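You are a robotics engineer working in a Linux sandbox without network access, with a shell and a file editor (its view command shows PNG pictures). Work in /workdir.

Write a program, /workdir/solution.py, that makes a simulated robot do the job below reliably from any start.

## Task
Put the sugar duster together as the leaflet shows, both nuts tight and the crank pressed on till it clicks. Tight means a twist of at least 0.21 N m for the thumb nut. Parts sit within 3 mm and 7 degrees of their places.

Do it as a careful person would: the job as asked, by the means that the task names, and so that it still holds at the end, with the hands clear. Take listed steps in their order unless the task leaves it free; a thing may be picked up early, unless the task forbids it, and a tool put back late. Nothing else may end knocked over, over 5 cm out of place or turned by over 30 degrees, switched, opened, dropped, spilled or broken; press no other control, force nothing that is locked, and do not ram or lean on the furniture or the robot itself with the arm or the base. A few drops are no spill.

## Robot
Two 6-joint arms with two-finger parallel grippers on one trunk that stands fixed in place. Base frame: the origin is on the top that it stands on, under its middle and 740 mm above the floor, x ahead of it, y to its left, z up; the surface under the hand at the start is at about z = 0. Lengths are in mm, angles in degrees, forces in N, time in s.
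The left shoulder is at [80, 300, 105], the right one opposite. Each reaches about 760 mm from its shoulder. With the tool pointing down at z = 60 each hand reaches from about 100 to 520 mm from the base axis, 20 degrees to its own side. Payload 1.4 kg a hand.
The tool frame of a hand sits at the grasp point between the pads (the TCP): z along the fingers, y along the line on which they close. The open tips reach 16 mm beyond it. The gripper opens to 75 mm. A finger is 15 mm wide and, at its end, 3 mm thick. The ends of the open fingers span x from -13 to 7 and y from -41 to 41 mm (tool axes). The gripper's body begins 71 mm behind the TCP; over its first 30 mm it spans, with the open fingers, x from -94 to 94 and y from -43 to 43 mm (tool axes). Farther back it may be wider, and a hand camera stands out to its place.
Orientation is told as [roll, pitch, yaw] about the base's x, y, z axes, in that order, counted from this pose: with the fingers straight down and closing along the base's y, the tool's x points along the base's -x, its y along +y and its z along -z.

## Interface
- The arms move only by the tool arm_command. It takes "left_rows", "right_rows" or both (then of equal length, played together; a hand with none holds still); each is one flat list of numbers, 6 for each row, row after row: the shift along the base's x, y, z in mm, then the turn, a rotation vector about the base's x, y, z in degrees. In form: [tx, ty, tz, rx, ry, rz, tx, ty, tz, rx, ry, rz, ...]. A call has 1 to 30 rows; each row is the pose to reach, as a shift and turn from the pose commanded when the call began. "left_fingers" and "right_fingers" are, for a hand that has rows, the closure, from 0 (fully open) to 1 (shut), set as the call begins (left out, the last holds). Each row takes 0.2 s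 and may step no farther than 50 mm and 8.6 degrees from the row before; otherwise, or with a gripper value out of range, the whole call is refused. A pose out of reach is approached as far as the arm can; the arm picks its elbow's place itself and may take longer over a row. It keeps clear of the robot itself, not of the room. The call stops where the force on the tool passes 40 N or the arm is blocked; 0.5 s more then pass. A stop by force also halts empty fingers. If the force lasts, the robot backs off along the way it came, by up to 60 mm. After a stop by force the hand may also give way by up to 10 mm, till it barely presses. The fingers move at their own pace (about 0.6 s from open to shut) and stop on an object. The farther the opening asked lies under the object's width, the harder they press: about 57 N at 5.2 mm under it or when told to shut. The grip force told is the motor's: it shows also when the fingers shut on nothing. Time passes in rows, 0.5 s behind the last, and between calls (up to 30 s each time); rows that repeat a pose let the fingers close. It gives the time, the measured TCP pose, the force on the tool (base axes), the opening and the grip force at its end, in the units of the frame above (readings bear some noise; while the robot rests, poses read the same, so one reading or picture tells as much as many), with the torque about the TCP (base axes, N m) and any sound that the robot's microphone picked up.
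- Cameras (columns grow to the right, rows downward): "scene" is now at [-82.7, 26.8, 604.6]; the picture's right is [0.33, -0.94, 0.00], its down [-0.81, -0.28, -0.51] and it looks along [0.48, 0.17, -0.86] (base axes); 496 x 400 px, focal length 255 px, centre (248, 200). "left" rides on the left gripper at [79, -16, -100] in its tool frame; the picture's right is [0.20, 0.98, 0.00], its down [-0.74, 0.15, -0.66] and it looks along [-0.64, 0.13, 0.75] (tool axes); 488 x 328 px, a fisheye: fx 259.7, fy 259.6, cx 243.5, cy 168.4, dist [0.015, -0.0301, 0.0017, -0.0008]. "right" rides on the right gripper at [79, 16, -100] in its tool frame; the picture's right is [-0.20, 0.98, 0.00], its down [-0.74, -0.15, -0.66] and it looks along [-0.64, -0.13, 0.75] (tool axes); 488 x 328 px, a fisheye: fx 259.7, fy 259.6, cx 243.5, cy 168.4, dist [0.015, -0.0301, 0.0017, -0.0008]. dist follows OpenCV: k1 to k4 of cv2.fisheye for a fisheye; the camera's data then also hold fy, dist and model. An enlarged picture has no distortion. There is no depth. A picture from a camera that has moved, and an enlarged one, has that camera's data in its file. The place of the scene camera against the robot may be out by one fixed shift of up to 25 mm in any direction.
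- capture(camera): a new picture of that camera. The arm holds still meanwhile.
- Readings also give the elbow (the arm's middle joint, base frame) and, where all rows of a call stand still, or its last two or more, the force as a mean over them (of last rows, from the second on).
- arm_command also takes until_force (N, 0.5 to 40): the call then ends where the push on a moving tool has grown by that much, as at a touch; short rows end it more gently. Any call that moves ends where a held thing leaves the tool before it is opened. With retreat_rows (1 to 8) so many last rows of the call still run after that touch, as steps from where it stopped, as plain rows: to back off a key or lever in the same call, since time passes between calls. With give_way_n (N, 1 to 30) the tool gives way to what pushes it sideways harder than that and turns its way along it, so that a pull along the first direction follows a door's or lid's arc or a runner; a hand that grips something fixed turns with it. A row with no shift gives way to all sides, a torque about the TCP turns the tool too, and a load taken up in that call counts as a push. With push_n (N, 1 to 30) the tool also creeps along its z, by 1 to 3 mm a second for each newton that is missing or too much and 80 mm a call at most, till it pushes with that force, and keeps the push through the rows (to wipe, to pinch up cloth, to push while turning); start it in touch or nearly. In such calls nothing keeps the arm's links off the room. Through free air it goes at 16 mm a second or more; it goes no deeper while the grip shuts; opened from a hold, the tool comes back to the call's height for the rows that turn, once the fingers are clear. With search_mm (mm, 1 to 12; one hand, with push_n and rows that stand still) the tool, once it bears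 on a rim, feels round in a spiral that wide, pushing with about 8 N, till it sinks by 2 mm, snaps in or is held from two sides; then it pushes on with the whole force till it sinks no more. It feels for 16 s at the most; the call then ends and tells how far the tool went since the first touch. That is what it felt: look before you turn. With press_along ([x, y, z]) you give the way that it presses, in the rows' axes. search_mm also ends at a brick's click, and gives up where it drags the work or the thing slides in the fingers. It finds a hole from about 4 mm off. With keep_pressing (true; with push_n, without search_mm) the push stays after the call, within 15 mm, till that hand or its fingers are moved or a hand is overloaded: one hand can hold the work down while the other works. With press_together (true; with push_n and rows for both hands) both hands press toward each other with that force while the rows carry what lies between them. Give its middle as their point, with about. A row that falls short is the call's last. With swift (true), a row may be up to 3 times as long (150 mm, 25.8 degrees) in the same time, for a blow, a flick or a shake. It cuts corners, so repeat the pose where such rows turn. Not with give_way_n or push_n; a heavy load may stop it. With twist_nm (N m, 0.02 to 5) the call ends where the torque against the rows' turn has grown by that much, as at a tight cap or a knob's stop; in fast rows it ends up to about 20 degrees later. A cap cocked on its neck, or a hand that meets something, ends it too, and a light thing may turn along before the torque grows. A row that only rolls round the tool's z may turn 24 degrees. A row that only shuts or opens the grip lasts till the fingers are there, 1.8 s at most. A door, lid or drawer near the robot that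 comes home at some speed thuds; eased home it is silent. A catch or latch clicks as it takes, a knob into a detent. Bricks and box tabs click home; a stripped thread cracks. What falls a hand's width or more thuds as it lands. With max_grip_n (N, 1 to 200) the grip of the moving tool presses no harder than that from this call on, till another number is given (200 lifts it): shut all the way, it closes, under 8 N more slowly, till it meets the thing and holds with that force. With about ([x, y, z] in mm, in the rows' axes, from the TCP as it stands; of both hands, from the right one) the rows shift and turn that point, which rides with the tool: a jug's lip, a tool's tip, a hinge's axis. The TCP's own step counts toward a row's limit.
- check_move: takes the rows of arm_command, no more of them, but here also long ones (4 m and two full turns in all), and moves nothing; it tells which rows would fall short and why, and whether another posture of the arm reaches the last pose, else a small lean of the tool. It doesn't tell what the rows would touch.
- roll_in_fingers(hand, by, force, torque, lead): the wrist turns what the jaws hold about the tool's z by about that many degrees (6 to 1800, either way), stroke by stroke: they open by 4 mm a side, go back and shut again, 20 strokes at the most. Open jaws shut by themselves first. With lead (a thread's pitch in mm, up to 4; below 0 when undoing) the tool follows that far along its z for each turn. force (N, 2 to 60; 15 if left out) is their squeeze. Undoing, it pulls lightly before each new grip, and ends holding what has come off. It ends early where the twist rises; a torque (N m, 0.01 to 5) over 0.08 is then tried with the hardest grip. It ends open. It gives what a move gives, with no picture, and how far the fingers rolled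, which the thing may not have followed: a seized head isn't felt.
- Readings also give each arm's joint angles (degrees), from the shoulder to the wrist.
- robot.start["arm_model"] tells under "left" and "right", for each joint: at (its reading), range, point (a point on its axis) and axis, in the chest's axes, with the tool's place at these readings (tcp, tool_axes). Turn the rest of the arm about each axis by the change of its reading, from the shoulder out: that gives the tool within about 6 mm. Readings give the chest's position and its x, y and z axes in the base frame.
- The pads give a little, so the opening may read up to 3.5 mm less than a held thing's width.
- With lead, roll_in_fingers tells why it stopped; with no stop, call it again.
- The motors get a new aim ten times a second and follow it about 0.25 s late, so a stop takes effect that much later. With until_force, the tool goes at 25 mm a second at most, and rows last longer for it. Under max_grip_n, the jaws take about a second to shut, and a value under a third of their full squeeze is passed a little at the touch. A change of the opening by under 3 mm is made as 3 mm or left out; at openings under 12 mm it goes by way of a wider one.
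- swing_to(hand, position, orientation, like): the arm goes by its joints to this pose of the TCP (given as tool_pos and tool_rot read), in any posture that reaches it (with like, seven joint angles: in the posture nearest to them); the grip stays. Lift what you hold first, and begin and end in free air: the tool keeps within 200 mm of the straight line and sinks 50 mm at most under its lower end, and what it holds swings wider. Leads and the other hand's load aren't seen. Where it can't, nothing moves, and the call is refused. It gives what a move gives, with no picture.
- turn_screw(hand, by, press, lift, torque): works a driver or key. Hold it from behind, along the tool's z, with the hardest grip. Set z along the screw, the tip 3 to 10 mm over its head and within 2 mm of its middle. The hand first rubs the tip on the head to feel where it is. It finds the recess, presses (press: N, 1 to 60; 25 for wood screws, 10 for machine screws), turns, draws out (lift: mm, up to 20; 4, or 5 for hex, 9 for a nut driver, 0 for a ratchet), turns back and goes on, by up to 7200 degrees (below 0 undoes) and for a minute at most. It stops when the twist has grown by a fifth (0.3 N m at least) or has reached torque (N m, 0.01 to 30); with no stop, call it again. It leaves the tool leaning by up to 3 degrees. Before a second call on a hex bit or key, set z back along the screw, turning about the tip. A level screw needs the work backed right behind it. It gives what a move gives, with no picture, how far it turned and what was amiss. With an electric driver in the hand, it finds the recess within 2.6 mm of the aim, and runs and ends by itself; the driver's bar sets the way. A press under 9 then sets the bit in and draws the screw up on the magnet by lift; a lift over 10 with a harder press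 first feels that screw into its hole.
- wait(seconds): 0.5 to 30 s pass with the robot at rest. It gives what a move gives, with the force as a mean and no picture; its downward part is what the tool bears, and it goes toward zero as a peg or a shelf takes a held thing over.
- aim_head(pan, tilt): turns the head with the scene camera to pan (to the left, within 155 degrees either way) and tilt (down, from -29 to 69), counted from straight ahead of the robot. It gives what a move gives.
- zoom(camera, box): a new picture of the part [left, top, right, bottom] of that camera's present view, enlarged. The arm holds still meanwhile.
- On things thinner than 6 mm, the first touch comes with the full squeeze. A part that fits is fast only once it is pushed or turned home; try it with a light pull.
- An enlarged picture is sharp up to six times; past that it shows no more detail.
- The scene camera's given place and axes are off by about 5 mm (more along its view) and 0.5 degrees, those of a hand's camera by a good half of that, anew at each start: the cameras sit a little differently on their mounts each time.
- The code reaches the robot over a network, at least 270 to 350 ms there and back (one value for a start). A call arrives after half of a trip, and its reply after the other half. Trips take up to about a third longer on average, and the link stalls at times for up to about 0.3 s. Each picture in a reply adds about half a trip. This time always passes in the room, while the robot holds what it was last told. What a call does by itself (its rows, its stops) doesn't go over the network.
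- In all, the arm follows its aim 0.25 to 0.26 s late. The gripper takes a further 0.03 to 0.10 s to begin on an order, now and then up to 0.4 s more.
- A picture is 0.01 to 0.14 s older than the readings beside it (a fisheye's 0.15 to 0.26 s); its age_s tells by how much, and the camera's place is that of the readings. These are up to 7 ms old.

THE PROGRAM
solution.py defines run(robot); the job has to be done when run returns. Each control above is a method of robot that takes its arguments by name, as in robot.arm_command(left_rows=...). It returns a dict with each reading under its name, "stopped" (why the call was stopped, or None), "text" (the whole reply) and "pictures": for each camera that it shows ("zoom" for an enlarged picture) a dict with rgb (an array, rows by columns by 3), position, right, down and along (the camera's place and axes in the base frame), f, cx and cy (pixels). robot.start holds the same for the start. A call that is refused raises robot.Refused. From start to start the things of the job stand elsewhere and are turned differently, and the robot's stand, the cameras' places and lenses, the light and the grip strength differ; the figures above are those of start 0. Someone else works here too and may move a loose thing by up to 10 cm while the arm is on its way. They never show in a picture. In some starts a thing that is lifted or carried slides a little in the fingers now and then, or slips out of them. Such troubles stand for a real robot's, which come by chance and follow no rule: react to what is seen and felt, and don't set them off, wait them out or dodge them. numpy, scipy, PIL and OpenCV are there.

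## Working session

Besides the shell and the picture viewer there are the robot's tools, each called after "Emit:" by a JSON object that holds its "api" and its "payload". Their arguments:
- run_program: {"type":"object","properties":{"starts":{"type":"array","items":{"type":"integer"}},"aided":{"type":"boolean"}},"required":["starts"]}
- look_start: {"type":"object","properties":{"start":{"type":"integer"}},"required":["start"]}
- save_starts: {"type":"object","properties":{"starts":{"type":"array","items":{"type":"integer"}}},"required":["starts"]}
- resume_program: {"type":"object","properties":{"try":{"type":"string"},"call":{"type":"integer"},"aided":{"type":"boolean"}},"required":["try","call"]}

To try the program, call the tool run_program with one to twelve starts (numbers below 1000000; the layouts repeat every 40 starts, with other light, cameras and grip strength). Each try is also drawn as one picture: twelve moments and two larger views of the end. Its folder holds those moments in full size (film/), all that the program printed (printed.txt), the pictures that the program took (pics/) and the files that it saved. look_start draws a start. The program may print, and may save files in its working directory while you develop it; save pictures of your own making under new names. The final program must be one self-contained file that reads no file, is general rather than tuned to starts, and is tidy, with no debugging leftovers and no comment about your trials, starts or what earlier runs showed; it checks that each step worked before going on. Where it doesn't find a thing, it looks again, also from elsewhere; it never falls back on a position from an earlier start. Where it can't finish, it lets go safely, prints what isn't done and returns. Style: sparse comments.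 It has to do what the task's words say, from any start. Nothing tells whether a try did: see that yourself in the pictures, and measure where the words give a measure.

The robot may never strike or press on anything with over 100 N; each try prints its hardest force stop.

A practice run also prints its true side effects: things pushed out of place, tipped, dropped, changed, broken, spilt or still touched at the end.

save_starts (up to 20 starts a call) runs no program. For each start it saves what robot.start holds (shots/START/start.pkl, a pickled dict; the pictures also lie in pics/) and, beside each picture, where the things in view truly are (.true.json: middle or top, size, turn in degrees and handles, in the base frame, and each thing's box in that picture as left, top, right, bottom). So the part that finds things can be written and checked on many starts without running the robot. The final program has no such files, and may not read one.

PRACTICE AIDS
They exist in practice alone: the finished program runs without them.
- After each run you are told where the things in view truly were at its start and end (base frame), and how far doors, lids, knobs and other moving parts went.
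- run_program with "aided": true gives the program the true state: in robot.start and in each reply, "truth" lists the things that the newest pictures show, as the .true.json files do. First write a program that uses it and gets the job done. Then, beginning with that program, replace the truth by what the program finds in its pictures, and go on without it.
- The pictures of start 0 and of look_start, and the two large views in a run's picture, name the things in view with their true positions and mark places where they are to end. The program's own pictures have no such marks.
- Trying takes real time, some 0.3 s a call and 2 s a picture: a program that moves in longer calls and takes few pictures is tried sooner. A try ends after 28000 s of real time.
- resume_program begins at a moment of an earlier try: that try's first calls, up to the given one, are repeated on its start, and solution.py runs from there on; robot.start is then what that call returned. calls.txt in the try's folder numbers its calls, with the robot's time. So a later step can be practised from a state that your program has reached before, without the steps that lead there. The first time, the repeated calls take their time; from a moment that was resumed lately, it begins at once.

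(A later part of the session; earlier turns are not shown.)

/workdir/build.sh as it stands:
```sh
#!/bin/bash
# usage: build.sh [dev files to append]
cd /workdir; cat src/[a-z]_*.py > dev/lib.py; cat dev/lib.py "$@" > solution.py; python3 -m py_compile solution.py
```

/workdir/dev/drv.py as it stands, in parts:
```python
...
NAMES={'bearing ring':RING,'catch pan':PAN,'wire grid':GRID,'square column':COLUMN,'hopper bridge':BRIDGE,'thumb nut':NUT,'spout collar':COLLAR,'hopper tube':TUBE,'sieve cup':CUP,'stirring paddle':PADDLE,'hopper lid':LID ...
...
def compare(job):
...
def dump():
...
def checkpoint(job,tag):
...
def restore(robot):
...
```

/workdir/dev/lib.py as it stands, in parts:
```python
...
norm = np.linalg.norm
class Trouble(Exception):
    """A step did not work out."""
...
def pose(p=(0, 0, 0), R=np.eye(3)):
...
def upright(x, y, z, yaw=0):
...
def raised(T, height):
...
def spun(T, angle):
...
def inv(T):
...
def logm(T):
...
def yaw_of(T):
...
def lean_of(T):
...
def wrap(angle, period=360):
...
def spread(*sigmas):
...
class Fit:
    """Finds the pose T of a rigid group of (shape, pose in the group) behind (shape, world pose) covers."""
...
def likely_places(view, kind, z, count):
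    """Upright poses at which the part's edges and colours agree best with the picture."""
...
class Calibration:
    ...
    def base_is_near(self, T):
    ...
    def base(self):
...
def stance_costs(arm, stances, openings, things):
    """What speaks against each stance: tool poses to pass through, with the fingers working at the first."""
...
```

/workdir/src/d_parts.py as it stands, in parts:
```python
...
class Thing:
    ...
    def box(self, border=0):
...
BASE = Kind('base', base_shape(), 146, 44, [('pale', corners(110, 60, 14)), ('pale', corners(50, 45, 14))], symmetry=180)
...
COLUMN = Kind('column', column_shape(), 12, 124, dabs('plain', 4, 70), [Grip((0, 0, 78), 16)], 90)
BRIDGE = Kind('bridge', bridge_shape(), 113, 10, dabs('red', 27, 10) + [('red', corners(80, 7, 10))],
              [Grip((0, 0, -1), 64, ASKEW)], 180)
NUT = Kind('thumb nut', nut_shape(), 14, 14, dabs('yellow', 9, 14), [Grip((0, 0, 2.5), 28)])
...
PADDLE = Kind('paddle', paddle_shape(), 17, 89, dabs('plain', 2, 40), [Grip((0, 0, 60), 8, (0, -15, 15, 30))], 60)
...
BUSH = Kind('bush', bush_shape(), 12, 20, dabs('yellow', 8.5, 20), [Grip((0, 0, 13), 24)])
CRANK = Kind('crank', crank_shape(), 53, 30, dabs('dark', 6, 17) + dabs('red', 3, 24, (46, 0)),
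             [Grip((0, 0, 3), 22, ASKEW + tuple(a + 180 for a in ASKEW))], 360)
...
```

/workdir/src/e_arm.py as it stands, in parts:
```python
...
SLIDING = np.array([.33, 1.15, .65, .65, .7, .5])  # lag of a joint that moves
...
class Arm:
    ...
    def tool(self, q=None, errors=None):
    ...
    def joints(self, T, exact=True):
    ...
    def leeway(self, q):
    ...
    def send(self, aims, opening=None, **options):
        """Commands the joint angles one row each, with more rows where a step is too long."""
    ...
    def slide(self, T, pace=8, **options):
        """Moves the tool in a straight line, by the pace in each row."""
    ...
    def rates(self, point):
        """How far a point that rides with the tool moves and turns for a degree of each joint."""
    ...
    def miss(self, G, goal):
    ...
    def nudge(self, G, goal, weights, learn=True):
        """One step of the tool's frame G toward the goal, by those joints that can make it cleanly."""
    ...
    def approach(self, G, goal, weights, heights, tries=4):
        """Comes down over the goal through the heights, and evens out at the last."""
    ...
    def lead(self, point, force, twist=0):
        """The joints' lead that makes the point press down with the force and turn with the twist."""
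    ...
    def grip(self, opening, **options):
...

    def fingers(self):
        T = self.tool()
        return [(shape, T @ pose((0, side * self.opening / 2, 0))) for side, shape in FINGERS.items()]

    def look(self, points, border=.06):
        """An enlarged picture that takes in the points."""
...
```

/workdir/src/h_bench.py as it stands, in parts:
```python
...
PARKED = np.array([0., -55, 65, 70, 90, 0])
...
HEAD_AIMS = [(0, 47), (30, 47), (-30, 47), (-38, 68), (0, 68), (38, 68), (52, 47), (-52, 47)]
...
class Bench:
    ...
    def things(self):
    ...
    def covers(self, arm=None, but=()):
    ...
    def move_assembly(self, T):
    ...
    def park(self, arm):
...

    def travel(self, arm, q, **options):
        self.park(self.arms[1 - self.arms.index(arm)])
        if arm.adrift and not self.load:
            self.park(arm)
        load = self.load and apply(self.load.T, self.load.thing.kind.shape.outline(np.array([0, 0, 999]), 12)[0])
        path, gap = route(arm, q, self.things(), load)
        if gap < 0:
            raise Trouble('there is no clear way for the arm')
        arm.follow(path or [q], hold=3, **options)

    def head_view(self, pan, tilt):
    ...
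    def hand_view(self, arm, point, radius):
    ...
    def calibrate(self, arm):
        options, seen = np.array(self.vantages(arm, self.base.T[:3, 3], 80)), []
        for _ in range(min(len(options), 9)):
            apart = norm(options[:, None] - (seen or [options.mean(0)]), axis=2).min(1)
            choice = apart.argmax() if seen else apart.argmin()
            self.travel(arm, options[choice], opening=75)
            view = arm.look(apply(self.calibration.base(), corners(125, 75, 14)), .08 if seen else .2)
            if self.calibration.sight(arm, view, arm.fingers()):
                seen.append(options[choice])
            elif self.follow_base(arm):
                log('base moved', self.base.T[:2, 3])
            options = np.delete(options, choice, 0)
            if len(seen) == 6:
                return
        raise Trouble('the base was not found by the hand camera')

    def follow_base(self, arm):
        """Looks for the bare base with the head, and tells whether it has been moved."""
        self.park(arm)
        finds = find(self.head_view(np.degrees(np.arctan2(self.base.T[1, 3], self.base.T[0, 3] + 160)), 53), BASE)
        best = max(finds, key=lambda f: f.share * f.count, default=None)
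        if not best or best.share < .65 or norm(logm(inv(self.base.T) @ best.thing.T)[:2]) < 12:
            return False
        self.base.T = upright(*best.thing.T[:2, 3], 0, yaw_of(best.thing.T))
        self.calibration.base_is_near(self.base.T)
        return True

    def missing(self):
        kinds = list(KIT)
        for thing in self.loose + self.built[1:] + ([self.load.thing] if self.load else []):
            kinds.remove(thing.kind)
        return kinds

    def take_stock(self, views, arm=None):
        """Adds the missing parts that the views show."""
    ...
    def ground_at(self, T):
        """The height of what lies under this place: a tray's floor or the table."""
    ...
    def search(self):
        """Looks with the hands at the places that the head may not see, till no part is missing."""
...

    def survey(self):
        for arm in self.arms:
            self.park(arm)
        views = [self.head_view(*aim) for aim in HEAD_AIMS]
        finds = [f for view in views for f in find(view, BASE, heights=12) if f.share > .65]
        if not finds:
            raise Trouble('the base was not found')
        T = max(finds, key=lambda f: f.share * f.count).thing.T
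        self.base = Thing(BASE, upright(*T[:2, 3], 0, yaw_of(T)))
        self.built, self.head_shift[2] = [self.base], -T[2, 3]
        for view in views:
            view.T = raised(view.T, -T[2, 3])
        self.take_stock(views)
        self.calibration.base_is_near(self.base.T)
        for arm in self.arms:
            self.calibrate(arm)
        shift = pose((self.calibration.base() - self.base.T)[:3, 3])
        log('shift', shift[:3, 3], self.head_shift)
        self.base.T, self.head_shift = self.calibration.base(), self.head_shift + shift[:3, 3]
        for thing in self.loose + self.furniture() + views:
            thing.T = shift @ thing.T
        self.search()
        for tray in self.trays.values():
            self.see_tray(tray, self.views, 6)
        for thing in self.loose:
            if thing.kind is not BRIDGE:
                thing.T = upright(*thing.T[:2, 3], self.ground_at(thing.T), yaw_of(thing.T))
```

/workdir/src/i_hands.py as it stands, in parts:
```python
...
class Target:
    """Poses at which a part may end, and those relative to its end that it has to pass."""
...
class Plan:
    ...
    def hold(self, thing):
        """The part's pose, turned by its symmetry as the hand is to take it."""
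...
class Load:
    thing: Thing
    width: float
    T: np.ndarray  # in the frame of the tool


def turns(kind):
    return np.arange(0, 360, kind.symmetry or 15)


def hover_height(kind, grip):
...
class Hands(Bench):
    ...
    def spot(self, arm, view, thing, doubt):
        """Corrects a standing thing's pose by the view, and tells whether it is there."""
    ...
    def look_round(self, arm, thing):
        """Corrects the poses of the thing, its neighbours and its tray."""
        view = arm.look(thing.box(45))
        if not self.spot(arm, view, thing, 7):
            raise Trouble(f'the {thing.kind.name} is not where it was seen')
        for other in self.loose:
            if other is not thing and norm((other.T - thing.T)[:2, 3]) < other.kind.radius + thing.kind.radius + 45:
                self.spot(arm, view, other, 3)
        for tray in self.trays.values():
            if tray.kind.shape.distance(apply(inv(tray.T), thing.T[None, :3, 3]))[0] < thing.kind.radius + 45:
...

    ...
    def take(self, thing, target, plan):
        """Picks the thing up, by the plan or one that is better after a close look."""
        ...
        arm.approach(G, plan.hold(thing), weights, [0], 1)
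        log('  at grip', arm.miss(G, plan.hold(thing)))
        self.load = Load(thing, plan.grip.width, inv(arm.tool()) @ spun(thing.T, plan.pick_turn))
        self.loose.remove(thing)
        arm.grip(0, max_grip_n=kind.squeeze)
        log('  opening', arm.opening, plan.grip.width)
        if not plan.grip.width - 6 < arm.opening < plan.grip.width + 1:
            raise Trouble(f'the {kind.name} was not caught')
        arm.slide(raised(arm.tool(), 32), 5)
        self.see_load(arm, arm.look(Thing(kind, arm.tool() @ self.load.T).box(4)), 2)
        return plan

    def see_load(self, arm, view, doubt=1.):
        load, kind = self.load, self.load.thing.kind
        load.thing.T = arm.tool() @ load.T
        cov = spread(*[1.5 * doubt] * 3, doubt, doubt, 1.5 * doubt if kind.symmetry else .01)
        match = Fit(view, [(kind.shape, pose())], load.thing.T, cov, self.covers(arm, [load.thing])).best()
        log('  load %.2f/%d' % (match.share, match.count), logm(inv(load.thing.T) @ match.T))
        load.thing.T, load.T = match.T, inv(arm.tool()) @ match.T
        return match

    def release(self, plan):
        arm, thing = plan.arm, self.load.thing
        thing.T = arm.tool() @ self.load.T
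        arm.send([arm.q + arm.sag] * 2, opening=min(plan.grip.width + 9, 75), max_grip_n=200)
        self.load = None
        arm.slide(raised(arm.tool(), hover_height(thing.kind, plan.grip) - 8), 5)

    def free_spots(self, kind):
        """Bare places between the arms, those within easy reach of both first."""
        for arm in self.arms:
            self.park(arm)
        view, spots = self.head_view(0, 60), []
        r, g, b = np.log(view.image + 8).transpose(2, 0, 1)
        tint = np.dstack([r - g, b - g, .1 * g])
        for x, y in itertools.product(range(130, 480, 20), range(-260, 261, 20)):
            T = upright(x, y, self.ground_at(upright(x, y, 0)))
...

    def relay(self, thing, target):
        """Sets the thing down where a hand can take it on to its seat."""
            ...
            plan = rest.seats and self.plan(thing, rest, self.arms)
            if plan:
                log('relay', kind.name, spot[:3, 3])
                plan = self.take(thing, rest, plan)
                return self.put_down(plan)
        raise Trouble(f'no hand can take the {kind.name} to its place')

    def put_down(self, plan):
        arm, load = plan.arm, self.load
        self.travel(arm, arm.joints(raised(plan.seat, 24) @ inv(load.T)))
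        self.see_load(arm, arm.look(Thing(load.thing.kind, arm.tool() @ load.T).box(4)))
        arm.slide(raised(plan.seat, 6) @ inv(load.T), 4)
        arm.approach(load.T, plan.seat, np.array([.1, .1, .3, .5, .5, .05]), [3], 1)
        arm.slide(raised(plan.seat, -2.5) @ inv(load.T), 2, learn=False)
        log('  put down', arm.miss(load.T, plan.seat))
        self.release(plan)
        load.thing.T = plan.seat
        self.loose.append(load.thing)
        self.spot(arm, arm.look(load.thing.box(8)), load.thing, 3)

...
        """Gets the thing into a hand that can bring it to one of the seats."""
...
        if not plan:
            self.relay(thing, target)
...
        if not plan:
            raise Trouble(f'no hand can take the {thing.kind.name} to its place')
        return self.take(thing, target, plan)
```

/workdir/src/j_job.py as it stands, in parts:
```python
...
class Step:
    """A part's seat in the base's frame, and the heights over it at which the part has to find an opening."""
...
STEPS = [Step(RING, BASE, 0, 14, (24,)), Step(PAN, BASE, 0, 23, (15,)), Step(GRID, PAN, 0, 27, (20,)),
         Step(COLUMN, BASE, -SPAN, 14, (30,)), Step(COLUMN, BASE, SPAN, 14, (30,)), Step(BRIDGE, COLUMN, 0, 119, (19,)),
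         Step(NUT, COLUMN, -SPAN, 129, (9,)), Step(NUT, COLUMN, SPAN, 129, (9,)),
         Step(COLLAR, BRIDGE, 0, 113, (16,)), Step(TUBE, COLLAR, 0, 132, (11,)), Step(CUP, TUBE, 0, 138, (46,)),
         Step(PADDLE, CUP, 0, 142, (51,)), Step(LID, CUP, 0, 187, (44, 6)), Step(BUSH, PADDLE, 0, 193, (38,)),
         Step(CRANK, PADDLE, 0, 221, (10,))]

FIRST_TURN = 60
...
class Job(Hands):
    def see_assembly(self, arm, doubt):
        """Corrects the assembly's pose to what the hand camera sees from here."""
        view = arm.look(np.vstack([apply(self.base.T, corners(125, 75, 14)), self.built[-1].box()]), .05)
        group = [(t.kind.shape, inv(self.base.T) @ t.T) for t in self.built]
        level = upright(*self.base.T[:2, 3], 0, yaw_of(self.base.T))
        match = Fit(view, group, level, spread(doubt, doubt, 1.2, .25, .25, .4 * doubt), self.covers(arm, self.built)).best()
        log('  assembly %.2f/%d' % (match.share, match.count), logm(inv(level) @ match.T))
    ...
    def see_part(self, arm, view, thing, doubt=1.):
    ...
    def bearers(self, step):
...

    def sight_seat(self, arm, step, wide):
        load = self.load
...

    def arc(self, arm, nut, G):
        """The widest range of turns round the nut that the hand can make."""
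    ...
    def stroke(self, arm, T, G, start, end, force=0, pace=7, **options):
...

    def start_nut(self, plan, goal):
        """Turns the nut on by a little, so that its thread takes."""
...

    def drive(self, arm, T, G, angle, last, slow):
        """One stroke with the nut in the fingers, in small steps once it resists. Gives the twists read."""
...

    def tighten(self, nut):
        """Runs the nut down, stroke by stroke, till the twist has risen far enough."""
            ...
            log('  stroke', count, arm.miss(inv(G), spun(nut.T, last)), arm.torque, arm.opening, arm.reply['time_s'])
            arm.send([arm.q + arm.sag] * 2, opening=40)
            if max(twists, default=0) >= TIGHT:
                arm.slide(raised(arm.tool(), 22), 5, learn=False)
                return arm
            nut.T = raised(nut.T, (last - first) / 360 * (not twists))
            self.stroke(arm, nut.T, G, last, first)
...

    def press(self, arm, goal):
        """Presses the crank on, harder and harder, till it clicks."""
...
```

```bash
cd /workdir && grep -v "nudge\|spot\|tray" runs/026_start3/log.txt | cut -c1-150 | head -90
```

```text
RESTORED /workdir/runs/025_start3/ck_1497.0.pkl 1497.0
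lid left cost 11.7 tilt 31 72 1501.8
  at grip [-1.28  0.31 -0.64  0.15 -0.16  0.11]
  opening 52.0 54
  load 0.98/397 [ 0.12  1.34 -0.43 -0.07  0.01  0.  ]
  assembly 0.65/1026 [ 0.35 -0.34 -0.36  0.14  0.43  0.06]
  load 0.96/303 [ 0.11  0.02 -0.07  0.   -0.02  0.  ]
  sieve cup 0.98/259 [ 0.13  0.54 -0.16 -0.02  0.06  0.  ]
  load 0.96/305 [ 0.01 -0.01  0.01 -0.01 -0.02 -0.  ]
  sieve cup 0.98/266 [-0.26 -0.02 -0.16  0.03  0.01  0.  ]
  over gate [ 0.02  0.01 -2.54 -0.61 -0.81  0.11]
  sink to 39 short 2.63 [ 0.64 -0.45 -2.63  0.32  0.33  0.02] [ 3.9 -4.5  4.7]
  sink to 39 short 2.65 [ 1.2  -0.73 -2.65  0.35  0.37  0.03] [ 3.5 -2.5  5.1]
  sink to 39 short 2.29 [-0.05 -0.43 -2.29  0.48  0.26 -0.25] [ 4.4 -4.3  5.2]
  load 0.92/395 [-0.1  -0.01  0.03  0.02 -0.12 -0.  ]
  sieve cup 0.96/300 [ 0.34 -2.08  0.65  0.04  0.06 -0.  ]
  over gate [ 0.66  0.04 -1.34  0.15 -0.44  1.93]
  sink to 1 short 5.48 [-1.36  1.73 -5.48  1.08  0.79  0.11] [ 3.4 -1.6  6.6]
  sink to 1 short 4.15 [-1.51  1.24 -4.15  0.7   0.26  0.11] [-3.   2.9  2.6]
  sink to 1 short 3.91 [-1.82  1.74 -3.91  0.65  0.3  -0.12] [-3.   2.3  4.2]
  assembly 0.64/1104 [-2.08  0.76  0.37  0.05  0.28 -0.18]
  load 0.95/396 [ 0.04 -0.05  0.03 -0.09 -0.5  -0.  ]
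  sieve cup 0.98/294 [-0.12  2.13 -0.58 -0.31 -0.03 -0.  ]
  over gate [ 0.15  0.57 -3.68  0.57 -0.11  1.02]
  sink to 1 short 5.08 [-0.78  2.08 -5.08  0.88  1.1   0.48] [ 3.3 -0.6  4.4]
  sink to 1 short 3.61 [-1.    2.14 -3.61  0.74  0.64  0.36] [-3.5  3.1  1.6]
  sink to 1 short 3.66 [-2.26  3.22 -3.66  0.81  0.41  0.29] [-3.1  1.9  3.9]
  assembly 0.65/1078 [0.53 0.48 0.11 0.12 0.09 0.02]
  load 0.97/391 [ 0.1  -0.02 -0.04 -0.06 -0.32 -0.  ]
  sieve cup 0.96/297 [ 0.66 -0.28 -0.16 -0.09 -0.04 -0.  ]
  over gate [-0.11  0.16 -4.3   0.47 -0.16 -0.12]
  sink to 1 short 0.63 [-0.1  -0.28 -0.63  0.06  0.28 -0.15] [ 5.5 -2.1  3.3]
  sink to 0 short 1.12 [ 0.07  0.53 -1.12  0.33  0.35 -0.04] [ 4.4 -1.7  5. ]
  assembly 0.64/1109 [-0.63 -0.11  0.04  0.02  0.15  0.05]
  lid 0.95/329 [ 0.42  0.25  0.09 -0.1  -0.09  0.  ]
  PLACED [  -0.09    0.89  187.09   -0.15    0.07 -135.  ]
CHECKPOINT lid 1621.7
bush right cost 10.5 tilt 43 42 1632.0
  at grip [ 0.75 -0.17 -0.31  0.14  0.72 -0.65]
  opening 21.8 24
  load 0.95/327 [ 0.27 -0.48  1.19 -0.16 -0.08 -0.  ]
  assembly 0.61/781 [ 6.36 -0.77  0.5   0.08 -0.2   0.13]
  load 0.95/280 [ 0.18 -0.03 -0.04 -0.01  0.01 -0.  ]
  paddle 0.82/120 [ 2.2  -0.51 -0.13  0.04  0.13 -0.  ]
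  load 0.93/269 [-0.01  0.    0.02  0.   -0.01 -0.  ]
  paddle 0.83/118 [-0.06  0.67  0.54 -0.1  -0.05 -0.  ]
  over gate [-0.58 -0.94 -3.17  0.21 -0.53 -0.45]
  sink to 33 short -2.74 [ 1.49  1.6   2.74  0.3  -0.23  0.2 ] [4.3 3.3 2.7]
  sink to 0 short 10.27 [ -0.28  -0.39 -10.27  -1.12   1.01  -0.01] [3.5 4.1 5.2]
  sink to 0 short 10.33 [ -0.49  -1.14 -10.33  -1.3    1.21  -0.01] [4.  5.3 6.8]
  sink to 0 short 0.77 [ 0.51  1.23 -0.77  0.18  0.04  0.15] [4.3 6.1 4.5]
  assembly 0.64/830 [-1.66 -0.7  -0.39 -0.14 -0.06 -0.15]
  bush 0.97/307 [ 0.31  0.18  0.15  0.13  0.06 -0.  ]
  PLACED [ -0.1    1.18 193.15   0.15   0.02 -30.  ]
CHECKPOINT bush 1691.0
crank left cost 4.6 tilt 35 40 1706.0
  at grip [-0.32  0.42 -0.42  0.7   0.28  0.03]
  opening 21.0 22
  load 0.80/88 [ 1.73  1.25  0.65 -0.32  0.48  0.  ]
  assembly 0.66/786 [-2.46  0.67 -0.17 -0.18  0.11 -0.17]
  load 0.78/96 [ 0.12  0.05 -0.04 -0.    0.01 -0.  ]
  paddle 0.59/44 [-0.2   0.14 -0.1  -0.02 -0.03  0.  ]
  load 0.80/96 [ 0.04  0.03 -0.02  0.    0.01 -0.  ]
  paddle 0.45/44 [-0.68 -1.09  0.01  0.14 -0.09  0.  ]
  over gate [ 0.08  0.15 -4.1   0.33 -0.5  -0.28]
  sink to 5 short 3.68 [ 0.19  1.55 -3.68  0.58  0.87  0.23] [ 5.1 -0.3  5.1]
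  sink to 5 short 0.65 [ 0.53  0.02 -0.65 -0.12  0.4   0.15] [ 5.5 -1.2  5.1]
  sink to 0 short 1.00 [-0.3  -0.7  -1.    0.05  0.29  0.07] [ 5.6 -3.2  4.7]
  press 5 [ 1.25 -0.96  1.43 -0.39 -0.19  0.16] [-0.4 -0.1  2.6] 21.0 False
  press 9 [ 1.03 -1.99  2.2  -0.48 -0.29  0.08] [ 0.1 -0.8 10.7] 21.0 False
  press 13 [ 2.24 -2.2   3.37 -0.67 -0.52  0.06] [-0.2 -0.4 14.8] 21.0 False
  press 17 [ 3.2  -2.99  5.21 -0.89 -0.85  0.11] [-0.2 -0.5 18.1] 21.0 False
   TEXT heard: snap
  press 21 [ 3.74 -2.44 10.75 -1.14 -1.4   0.14] [ 1.7 -0.2 20.7] 21.0 False
  press 25 [ 4.97 -2.47 12.18 -0.88 -1.    0.15] [ 1.6 -1.3 28.9] 21.0 False
  press 29 [ 5.5  -2.54 13.18 -0.92 -1.08  0.18] [ 1.  -0.3 32.6] 21.0 False
Traceback (most recent call last):
  File "solution.py", line 1654, in run
    job.fit(step,thing); dump(); checkpoint(job,step.kind.name)
    ~~~~~~~^^^^^^^^^^^^
  File "solution.py", line 1555, in fit
    self.press(arm, goal)
    ~~~~~~~~~~^^^^^^^^^^^
  File "solution.py", line 1539, in press
    raise Trouble('the crank does not click on')
<run_path>.Trouble: the crank does not click on
```

```bash
cd /workdir
python3 - <<'E'
p='src/i_hands.py'; s=open(p).read()
a=s.index("        log('  at grip'"); b=s.index('    def free_spots')
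s=s[:a]+'''        log('  at grip', arm.miss(G, plan.hold(thing)))
        load = Load(thing, plan, spun(thing.T, plan.pick_turn), inv(arm.tool()) @ spun(thing.T, plan.pick_turn))
        arm.grip(0, max_grip_n=kind.squeeze)
        log('  opening', arm.opening, plan.grip.width)
        if not load.held():
            arm.grip(plan.opening, max_grip_n=200)
            raise Trouble(f'the {kind.name} was not caught')
        self.load = load
        self.loose.remove(thing)
        arm.slide(raised(arm.tool(), lift), 5)
        self.see_load(2)

    def see_load(self, doubt=1., view=None):
        """Corrects the load's pose in the hand, where it may have slid."""
        load, arm, kind = self.load, self.load.plan.arm, self.load.thing.kind
        load.thing.T = arm.tool() @ load.T
        for doubt, view in (doubt, view), (6, None):
            if not load.held():
                break
            view = view or arm.look(load.thing.box(2 + 3 * doubt))
            cov = spread(*[1.5 * doubt] * 3, doubt, 1.5 * doubt, 1.5 * doubt if kind.symmetry else .01)
            match = Fit(view, [(kind.shape, pose())], load.thing.T, cov, self.covers(arm, [load.thing])).best(.7, 5)
            log('  load %.2f/%d' % (match.share, match.count), logm(inv(load.thing.T) @ match.T))
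            if match.share > .6:
                load.thing.T, load.T = match.T, inv(arm.tool()) @ match.T
                return
        raise Trouble(f'the {kind.name} has slipped')

    def release(self):
        plan, thing = self.load.plan, self.load.thing
        plan.arm.relax(min(plan.grip.width + 9, 75))
        self.load = None
        plan.arm.slide(raised(plan.arm.tool(), hover_height(thing.kind, plan.grip) - 8), 5)

'''+s[b:]
a=s.index("            if plan:\n                log('relay'")
s=s[:a]+'''            if plan:
                log('relay', kind.name, spot[:3, 3])
                self.take(thing, rest, plan)
                return self.put_down(self.load.plan.seat)
        raise Trouble(f'no hand can take the {kind.name} to its place')

    def put_down(self, T):
        load, arm = self.load, self.load.plan.arm
        self.travel(arm, arm.joints(raised(T, 24) @ inv(load.T)))
        self.see_load()
        arm.slide(raised(T, 6) @ inv(load.T), 4)
        arm.approach(load.T, T, np.array([.1, .1, .3, .5, .5, .05]), [3], 1)
        arm.slide(raised(T, -3) @ inv(load.T), 2, learn=False)
        log('  put down', arm.miss(load.T, T))
        self.release()
        load.thing.T = T
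        self.loose.append(load.thing)
        self.spot(arm, arm.look(load.thing.box(8)), load.thing, 3)

    def set_aside(self):
        """Puts the load back where it came from, or else on a bare place."""
        load, arm, kind = self.load, self.load.plan.arm, self.load.thing.kind
        for anywhere in False, True:
            spots = self.free_spots(kind)[:40] if anywhere else [load.origin] * (kind is not COLUMN and load.origin[2, 3] < 13)
            rests = [spun(upright(*T[:3, 3], yaw_of(T)), a) for T in spots for a in turns(kind)]
            costs = stance_costs(arm, [[raised(T, h) @ inv(load.T) for h in (1, 24)] for T in rests],
                                 (arm.opening, min(arm.opening + 10, 75)), self.things())
            if np.isfinite(costs).any():
                return self.put_down(rests[costs.argmin()])
        raise Trouble(f'there is no place to put the {kind.name} down')

    def fetch(self, thing, target):
        """Gets the thing into a hand that can bring it to the target."""
        plan = self.plan(thing, target, self.arms)
        if not plan:
            self.relay(thing, target)
            plan = self.plan(thing, target, self.arms)
        if not plan:
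            raise Trouble(f'no hand can take the {thing.kind.name} to its place')
        self.take(thing, target, plan)


'''
s=s.replace('''    thing: Thing
    width: float
    T: np.ndarray  # in the frame of the tool
''','''    thing: Thing
    plan: Plan
    origin: np.ndarray
    T: np.ndarray  # in the frame of the tool

    def held(self):
        return max(self.plan.grip.width - 7, 3) < self.plan.arm.opening < self.plan.grip.width + 1
''')
s=s.replace('''        if not self.spot(arm, view, thing, 7):
            raise Trouble(f'the {thing.kind.name} is not where it was seen')
''','''        if not self.spot(arm, view, thing, 7):
            self.loose.remove(thing)
            raise Trouble(f'the {thing.kind.name} is not where it was seen')
''')
s=s.replace("        arm.slide(raised(arm.tool(), lift), 5)","        arm.slide(raised(arm.tool(), 32 if thing.T[2, 3] < 13 else target.passes[1][2, 3]), 5)")
s=s.replace('''        for arm in self.arms:
            self.park(arm)
        view, spots''','''        self.park_idle()
        view, spots''')
open(p,'w').write(s)

p='src/e_arm.py'; s=open(p).read()
s=s.replace('''    def fingers(self):''','''    def relax(self, opening):
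        self.send([self.q + self.sag] * 2, opening=opening, max_grip_n=200)

    def fingers(self):''')
open(p,'w').write(s)

p='src/h_bench.py'; s=open(p).read()
s=s.replace('''    def travel(''','''    def park_idle(self):
        for arm in self.arms:
            if not self.load or arm is not self.load.plan.arm:
                self.park(arm)

    def travel(''')
s=s.replace('''        for arm in self.arms:
            self.park(arm)
        views =''','''        self.park_idle()
        views =''')
a=s.index('    def follow_base'); b=s.index('    def missing')
s=s[:a]+'''    def head_view_of(self, point):
        x, y, z = point - [-60, 0, 620]
        return self.head_view(np.degrees(np.arctan2(point[1], point[0] + 10)), min(68, np.degrees(np.arctan2(-z, np.hypot(x, y)))))

    def assembly(self):
        return [(t.kind.shape, inv(self.base.T) @ t.T) for t in self.built]

    def follow_base(self):
        """Looks for the base with the head, and tells whether it has been moved."""
        self.park_idle()
        view, matches = self.head_view_of(self.base.T[:3, 3]), []
        for T in [self.base.T] + likely_places(view, BASE, 0, 4):
            T = upright(*T[:2, 3], 0, yaw_of(self.base.T) + wrap(yaw_of(T) - yaw_of(self.base.T), 180))
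            matches.append(Fit(view, self.assembly(), T, spread(8, 8, 1, .15, .15, 3)).best())
        best = max(matches, key=lambda match: match.share * match.count)
        shift = logm(inv(self.base.T) @ best.T)
        log('follow base %.2f/%d' % (best.share, best.count), shift)
        if best.share < .6 or norm(shift[:2]) < 10 and abs(shift[5]) < 3:
            return False
        self.move_assembly(upright(*best.T[:2, 3], 0, yaw_of(best.T)))
        return True

'''+s[b:]
s=s.replace('''            elif self.follow_base(arm):
                log('base moved', self.base.T[:2, 3])
''','''            elif self.follow_base():
                self.calibration.base_is_near(self.base.T)
''')
s=s.replace('''    def survey(self):''','''    def settle(self):
        for thing in self.loose:
            if thing.kind is not BRIDGE and thing.T[2, 3] < 13:
                thing.T = upright(*thing.T[:2, 3], self.ground_at(thing.T), yaw_of(thing.T))

    def look_again(self, point):
        """Looks for the missing parts near the point first, then everywhere."""
        self.park_idle()
        self.take_stock([self.head_view_of(point)])
        for arm in sorted(self.arms, key=lambda arm: norm(arm.root[:3, 3] - point)):
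            view = self.missing() and self.hand_view(arm, point * [1, 1, 0], 150)
            self.take_stock([view] if view else [], arm)
        if self.missing():
            self.park_idle()
            self.take_stock([self.head_view(*aim) for aim in HEAD_AIMS])
            self.search()
        self.settle()

    def survey(self):''')
a=s.index("        for thing in self.loose:\n            if thing.kind is not BRIDGE:")
s=s[:a]+"        self.settle()\n\n\n"
open(p,'w').write(s)

p='src/j_job.py'; s=open(p).read()
s=s.replace("Step(BUSH, PADDLE, 0, 193, (38,))","Step(BUSH, PADDLE, 0, 193, (38, 10))").replace("Step(CRANK, PADDLE, 0, 221, (10,))","Step(CRANK, PADDLE, 0, 220, (11,))")
s=s.replace("""        group = [(t.kind.shape, inv(self.base.T) @ t.T) for t in self.built]
""","").replace("Fit(view, group, level,","Fit(view, self.assembly(), level,")
a=s.index('    def sight_seat'); b=s.index('    def arc(')
s=s[:a]+'''    def sight_seat(self, step, gate, wide):
        load, arm = self.load, self.load.plan.arm
        load.thing.T = arm.tool() @ load.T
        if wide:
            self.see_assembly(arm, 3)
        mouth = Thing(step.kind, raised(self.seat(step), gate - 15))
        view = arm.look(np.r_[load.thing.box(3), mouth.box(3)], .03)
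        self.see_load(1, view)
        for thing in [] if step.on is BASE else self.bearers(step):
            match = self.see_part(arm, view, thing)
            if match.share > .5 and match.count > 40:
                thing.T = match.T

    def height(self, goal):
        return -self.load.plan.arm.miss(self.load.T, goal)[2]

    def push(self, goal, force, shake=0):
        """Bears down on the load where it is, shaking the wrist less and less."""
        arm, t = self.load.plan.arm, np.arange(12) * np.pi / 2.5
        way = np.sign(arm.rates(goal[:3, 3])[2]) * [0, -1, -1, 0, 0, 0]
        aim = arm.joints(raised(goal, self.height(goal)) @ inv(self.load.T)) + arm.sag + SLIDING * way
        aim += arm.lead(goal[:3, 3], force)
        swings = np.c_[np.zeros((len(t), 3)), np.cos(t), 1.2 * np.sin(t), 2 * np.cos(t + .8)] * np.linspace(1, .4, len(t))[:, None]
        arm.send([*(aim + shake * swings), aim] if shake else [aim] * 3)

    def sink(self, goal, aim, enough):
        """Lowers the load along the goal's axis toward the aim, and tells whether it gets low enough."""
        arm = self.load.plan.arm
        arm.slide(raised(goal, aim) @ inv(self.load.T), 3, learn=False)
        for shake in 0, 1.8, 2.8:
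            height = self.height(goal)
            log('  sink to', enough, 'at %.2f' % height, arm.miss(self.load.T, goal), arm.force)
            if height < enough:
                return True
            self.push(goal, 1.5 if shake else 3, shake)
            if self.height(goal) < height - 1:
                arm.slide(raised(goal, aim) @ inv(self.load.T), 3, learn=False)
        log('  sink to', enough, 'at %.2f' % self.height(goal), arm.miss(self.load.T, goal), arm.force)
        return self.height(goal) < enough

    def enter(self, step):
        """Brings the load over its seat and through the gates."""
        load, arm, kind = self.load, self.load.plan.arm, step.kind
        yaw = yaw_of(inv(self.seat(step)) @ load.plan.seat)
        weights = np.array([1, 1, .35, .4, .4, 1.7 if kind is BRIDGE else .4 if kind.symmetry else .1])
        self.travel(arm, arm.joints(raised(load.plan.seat, step.gates[0] + 16) @ inv(load.T)))
        self.sight_seat(step, step.gates[0], True)
        for gate in step.gates:
            for attempt in range(6):
                arm.slide(raised(spun(self.seat(step), yaw), gate + 11) @ inv(load.T), 4)
                self.sight_seat(step, gate, attempt > 0 and step.on is BASE)
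                goal = spun(self.seat(step), yaw)
                arm.approach(load.T, raised(goal, gate), weights, (6.5, 2.5))
                log('  over gate', arm.miss(load.T, raised(goal, gate)))
                arm.nudge(load.T, raised(goal, gate - 4), weights, learn=False)
                if self.sink(goal, gate - 7, gate - 1.8) if kind is NUT else self.sink(goal, gate - 9, gate - 3.5):
                    break
                arm.slide(raised(arm.tool(), 12), 4)
            else:
                raise Trouble(f'the {kind.name} does not go in')
        return goal

'''+s[b:]
a=s.index('    def start_nut'); b=s.index('    def drive')
s=s[:a]+s[b:]
s=s.replace("            arm.send([arm.q + arm.sag] * 2, opening=40)\n","            arm.relax(40)\n")
s=s.replace("                return arm\n","                return self.check_seat(arm, step, nut, 0, 3)\n").replace("def tighten(self, nut):","def tighten(self, step, nut):")
a=s.index('    def press(')
s=s[:a]+'''    def press(self, step, goal):
        """Presses the crank on, harder and harder, till it clicks, and brings the hopper back to the middle."""
        load, arm = self.load, self.load.plan.arm
        for force in range(8, 34, 3):
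            self.push(goal, force)
            log('  press', force, arm.miss(load.T, goal), arm.force, arm.opening)
            if 'snap' in arm.reply['text'] or 'click' in arm.reply['text']:
                break
        else:
            raise Trouble('the crank does not click on')
        self.clicked = True
        arm.send([arm.q + arm.sag] * 3)
        for _ in range(3):
            self.see_assembly(arm, 2, 9)
            self.see_load(2)
            middle = self.base.T @ pose((0, 0, step.z))
            goal = pose(middle[:3, 3], goal[:3, :3])
            log('  centre', arm.miss(load.T, goal))
            if norm(arm.miss(load.T, goal)[:2]) < 1:
                break
            arm.approach(load.T, goal, np.array([1, 1, .3, .3, .3, .1]), [self.height(goal)], 2)

    def target(self, step):
        seats = [spun(self.seat(step), a) for a in (turns(step.kind) if step.kind is not CRANK else (0, 180))]
        passes = [pose(), pose((0, 0, step.gates[0] + 14))]
        return Target(seats, passes + [upright(0, 0, 6, -FIRST_TURN - 5)] * (step.kind is NUT))

    def check_seat(self, arm, step, thing, height=0, slack=2):
        """Looks whether the part sits at its place."""
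        self.see_assembly(arm, 2)
        match = self.see_part(arm, arm.look(thing.box(8)), thing, 3)
        off = inv(self.base.T @ pose((step.x, 0, step.z + height))) @ match.T
        log('  PLACED', logm(off))
        thing.T = match.T
        if match.share < .5 or off[2, 3] > slack or norm(off[:2, 3]) > 5 or lean_of(off) > 3:
            raise Trouble(f'the {thing.kind.name} does not sit in its place')
        thing.T = self.base.T @ upright(step.x + off[0, 3], off[1, 3], step.z + height, yaw_of(off))

    def fit(self, step):
        kind, seat = step.kind, self.seat(step)
        thing = min((t for t in self.loose if t.kind is kind), key=lambda t: norm((t.T - seat)[:3, 3]), default=None)
        if not thing:
            raise Trouble(f'the {kind.name} was not found')
        self.last = thing
        self.fetch(thing, self.target(step))
        arm, goal = self.load.plan.arm, self.enter(step)
        if kind is NUT:
            self.stroke(arm, raised(goal, 6), inv(self.load.T), 0, -FIRST_TURN, force=3)
        elif kind is CRANK:
            self.press(step, goal)
        else:
            self.sink(goal, -4, 2.5)
        thing.T = raised(goal, 6 * (kind is NUT))
        self.release()
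        self.built.append(thing)
        try:
            self.check_seat(arm, step, thing, 6 * (kind is NUT), 4 if kind is NUT else 2)
        except Trouble:
            self.loose.append(self.built.pop())
            raise

    def back_off(self, arm):
        """Lifts the hand straight out of where it is, as far as the arm reaches."""
        T = arm.tool()
        heights = [h for h in range(10, 70, 10) if arm.leeway(arm.joints(raised(T, h))) > 3]
        if heights and np.abs(arm.q - PARKED).max() > 8:
            arm.slide(raised(T, heights[-1]), 5, learn=False)

    def recover(self):
        """Empties and clears the hands, and brings what is known of the table up to date."""
        if self.load and not self.load.held():
            self.last.T, self.load = self.load.plan.arm.tool() @ self.load.T, None
        for arm in self.arms:
            if not self.load and arm.opening < 58:
                arm.relax(arm.opening + 9)
            self.back_off(arm)
        if self.load:
            self.set_aside()
        self.follow_base()
        if self.missing():
            self.look_again(self.last.T[:3, 3])

    def attempt(self, action, *arguments):
        for _ in range(4):
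            try:
                return action(*arguments)
            except Trouble as trouble:
                log('TROUBLE', trouble, max(a.reply['time_s'] for a in self.arms))
                self.recover()
        action(*arguments)

    def assemble(self):
        for step in STEPS[len(self.built) - 1:]:
            self.attempt(self.fit, step)
            if step.kind is NUT:
                self.attempt(self.tighten, step, self.built[-1])
            log('DONE', step.kind.name)
        self.park_idle()
'''
s=s.replace("def see_assembly(self, arm, doubt):","def see_assembly(self, arm, doubt, count=None):").replace("Fit(view, self.assembly(), level,","Fit(view, self.assembly()[:count], level,").replace("self.covers(arm, self.built)).best()","self.covers(arm, self.built[:count])).best()")
open(p,'w').write(s)
E
cat > dev/e8.py <<'E'
_log=log; SEEN={}
def log(*a):
    _log(*a)
    if a[0]=='DONE': dump(); checkpoint(JOB[0],a[1])
    if a[0] in ('TROUBLE',): dump(); print(*a)
JOB=[None]; _fit=Job.fit
def _f(self,step): TAG[0]=step.kind.name; _fit(self,step)
Job.fit=_f
class Spy:
    def __init__(s,r): s.r=r
    def __getattr__(s,n): return getattr(s.r,n)
    def zoom(s,**k):
        out=s.r.zoom(**k); job=JOB[0]
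        for t in out.get('truth',[]):
            c=np.array(t['centre'] if 'centre' in t else [0,0,0]); old=SEEN.setdefault(t['name'],[])
            held=job.load and NAMES.get(t['name']) is job.load.thing.kind
            if not held and all(norm(c-o)>3 for o in old):
                if old: _log('   TRUTH',t['name'],c,t.get('yaw'),{k:v for k,v in t.items() if k in('tilt','lean','up','lies')})
                old.append(c)
        return out
def run(robot):
    robot=Spy(robot); job=JOB[0]=restore(robot)
    try:
        if not job:
            job=JOB[0]=Job(robot); job.survey(); compare(job); checkpoint(job,'survey')
        job.assemble(); print('all done')
    except Exception as e: print(TAG[0],repr(e)); log(traceback.format_exc())
    dump(); print('cpu %.0f'%time.process_time())
E
./build.sh dev/drv.py dev/e8.py; echo 026_start3 > dev/resume.txt; grep "1691.0" runs/026_start3/calls.txt; cat shots/3/pics/*scene.true.json | head -c 700
```

```text
762 1691.0 s wait
{"time_s": 0.0, "things": [{"name": "duster base", "centre": [353.0, 97.0, 22.0], "size": [250.0, 150.0, 44.0], "yaw": -89.0, "tilt": 0, "foot_top_z": [0.0, 44.0], "box": [193, 159, 272, 202]}, {"name": "bearing ring", "centre": [170.0, 285.0, 5.0], "size": [32.0, 30.0, 9.0], "yaw": 141.0, "tilt": 0, "foot_top_z": [0.0, 9.0], "box": [159, 217, 170, 227]}, {"name": "catch pan", "centre": [300.0, 431.0, 16.0], "size": [132.0, 129.0, 24.0], "yaw": -101.0, "tilt": 0, "foot_top_z": [4.0, 28.0], "box": [130, 164, 154, 197]}, {"name": "wire grid", "centre": [453.0, 451.0, 17.0], "size": [114.0, 114.0, 26.0], "yaw": -89.0, "tilt": 0, "foot_top_z": [4.0, 30.0], "box": [130, 137, 161, 160]}, {"name": 
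```

```bash
cd /workdir; ls; ls src dev runs | head -150; wc -l src/*.py
```

```text
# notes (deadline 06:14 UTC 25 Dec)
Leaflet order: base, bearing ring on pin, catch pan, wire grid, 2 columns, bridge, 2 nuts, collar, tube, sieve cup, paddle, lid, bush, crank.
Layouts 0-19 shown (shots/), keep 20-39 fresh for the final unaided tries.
Base: plate 124.7x74.65 half, top edge z13.4 (14), sockets at +-98, outer half 13.85, inner 8.3, top 44; pin r4.
dev/v0.py = edge fitter, dev/geo.py = geometry fit. Starts of one run_program call run in parallel (2 cores).
__pycache__
build.sh
dev
m1.png
m2.png
pics
runs
shots
solution.py
src
start0
dev:
dbg.py
drv.py
e1.py
e10.py
e11.py
e2.py
e3.py
e4.py
e5.py
e6.py
e7.py
e8.py
e9.py
geo.py
geo2.py
k0.py
k1.py
lib.py
mont.py
off.py
resume.txt
t1.py
t10.py
t11.py
t12.py
t13.py
t14.py
t15.py
t16.py
t17.py
t18.py
t19.py
t2.py
t20.py
t21.py
t22.py
t23.py
t24.py
t25.py
t3.py
t4.py
t5.py
t6.py
t7.py
t8.py
t9.py
v0.py

runs:
001_start0
003_start0
004_start0
005_start1
005_start4
006_start1
007_start1
007_start2
007_start3
008_start1
009_start1
009_start3
009_start4
009_start8
010_start1
010_start3
011_start1
011_start3
011_start4
012_start1
012_start3
012_start4
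012_start41
013_start0
013_start1
013_start7
014_start0
014_start10
014_start12
014_start13
014_start15
014_start18
014_start2
014_start3
014_start4
014_start5
014_start6
014_start7
015_start0
016_start15
017_start3
018_start3
019_start3
020_start3
021_start3
022_start3
023_start3
024_start3
025_start3
026_start3

src:
a_math.py
b_shape.py
c_vision.py
d_parts.py
e_arm.py
e_find.py
f_calib.py
g_plan.py
h_bench.py
i_hands.py
j_job.py
   85 src/a_math.py
  121 src/b_shape.py
  153 src/c_vision.py
  167 src/d_parts.py
  215 src/e_arm.py
   58 src/e_find.py
   57 src/f_calib.py
   87 src/g_plan.py
  227 src/h_bench.py
  225 src/i_hands.py
  280 src/j_job.py
 1675 total
```

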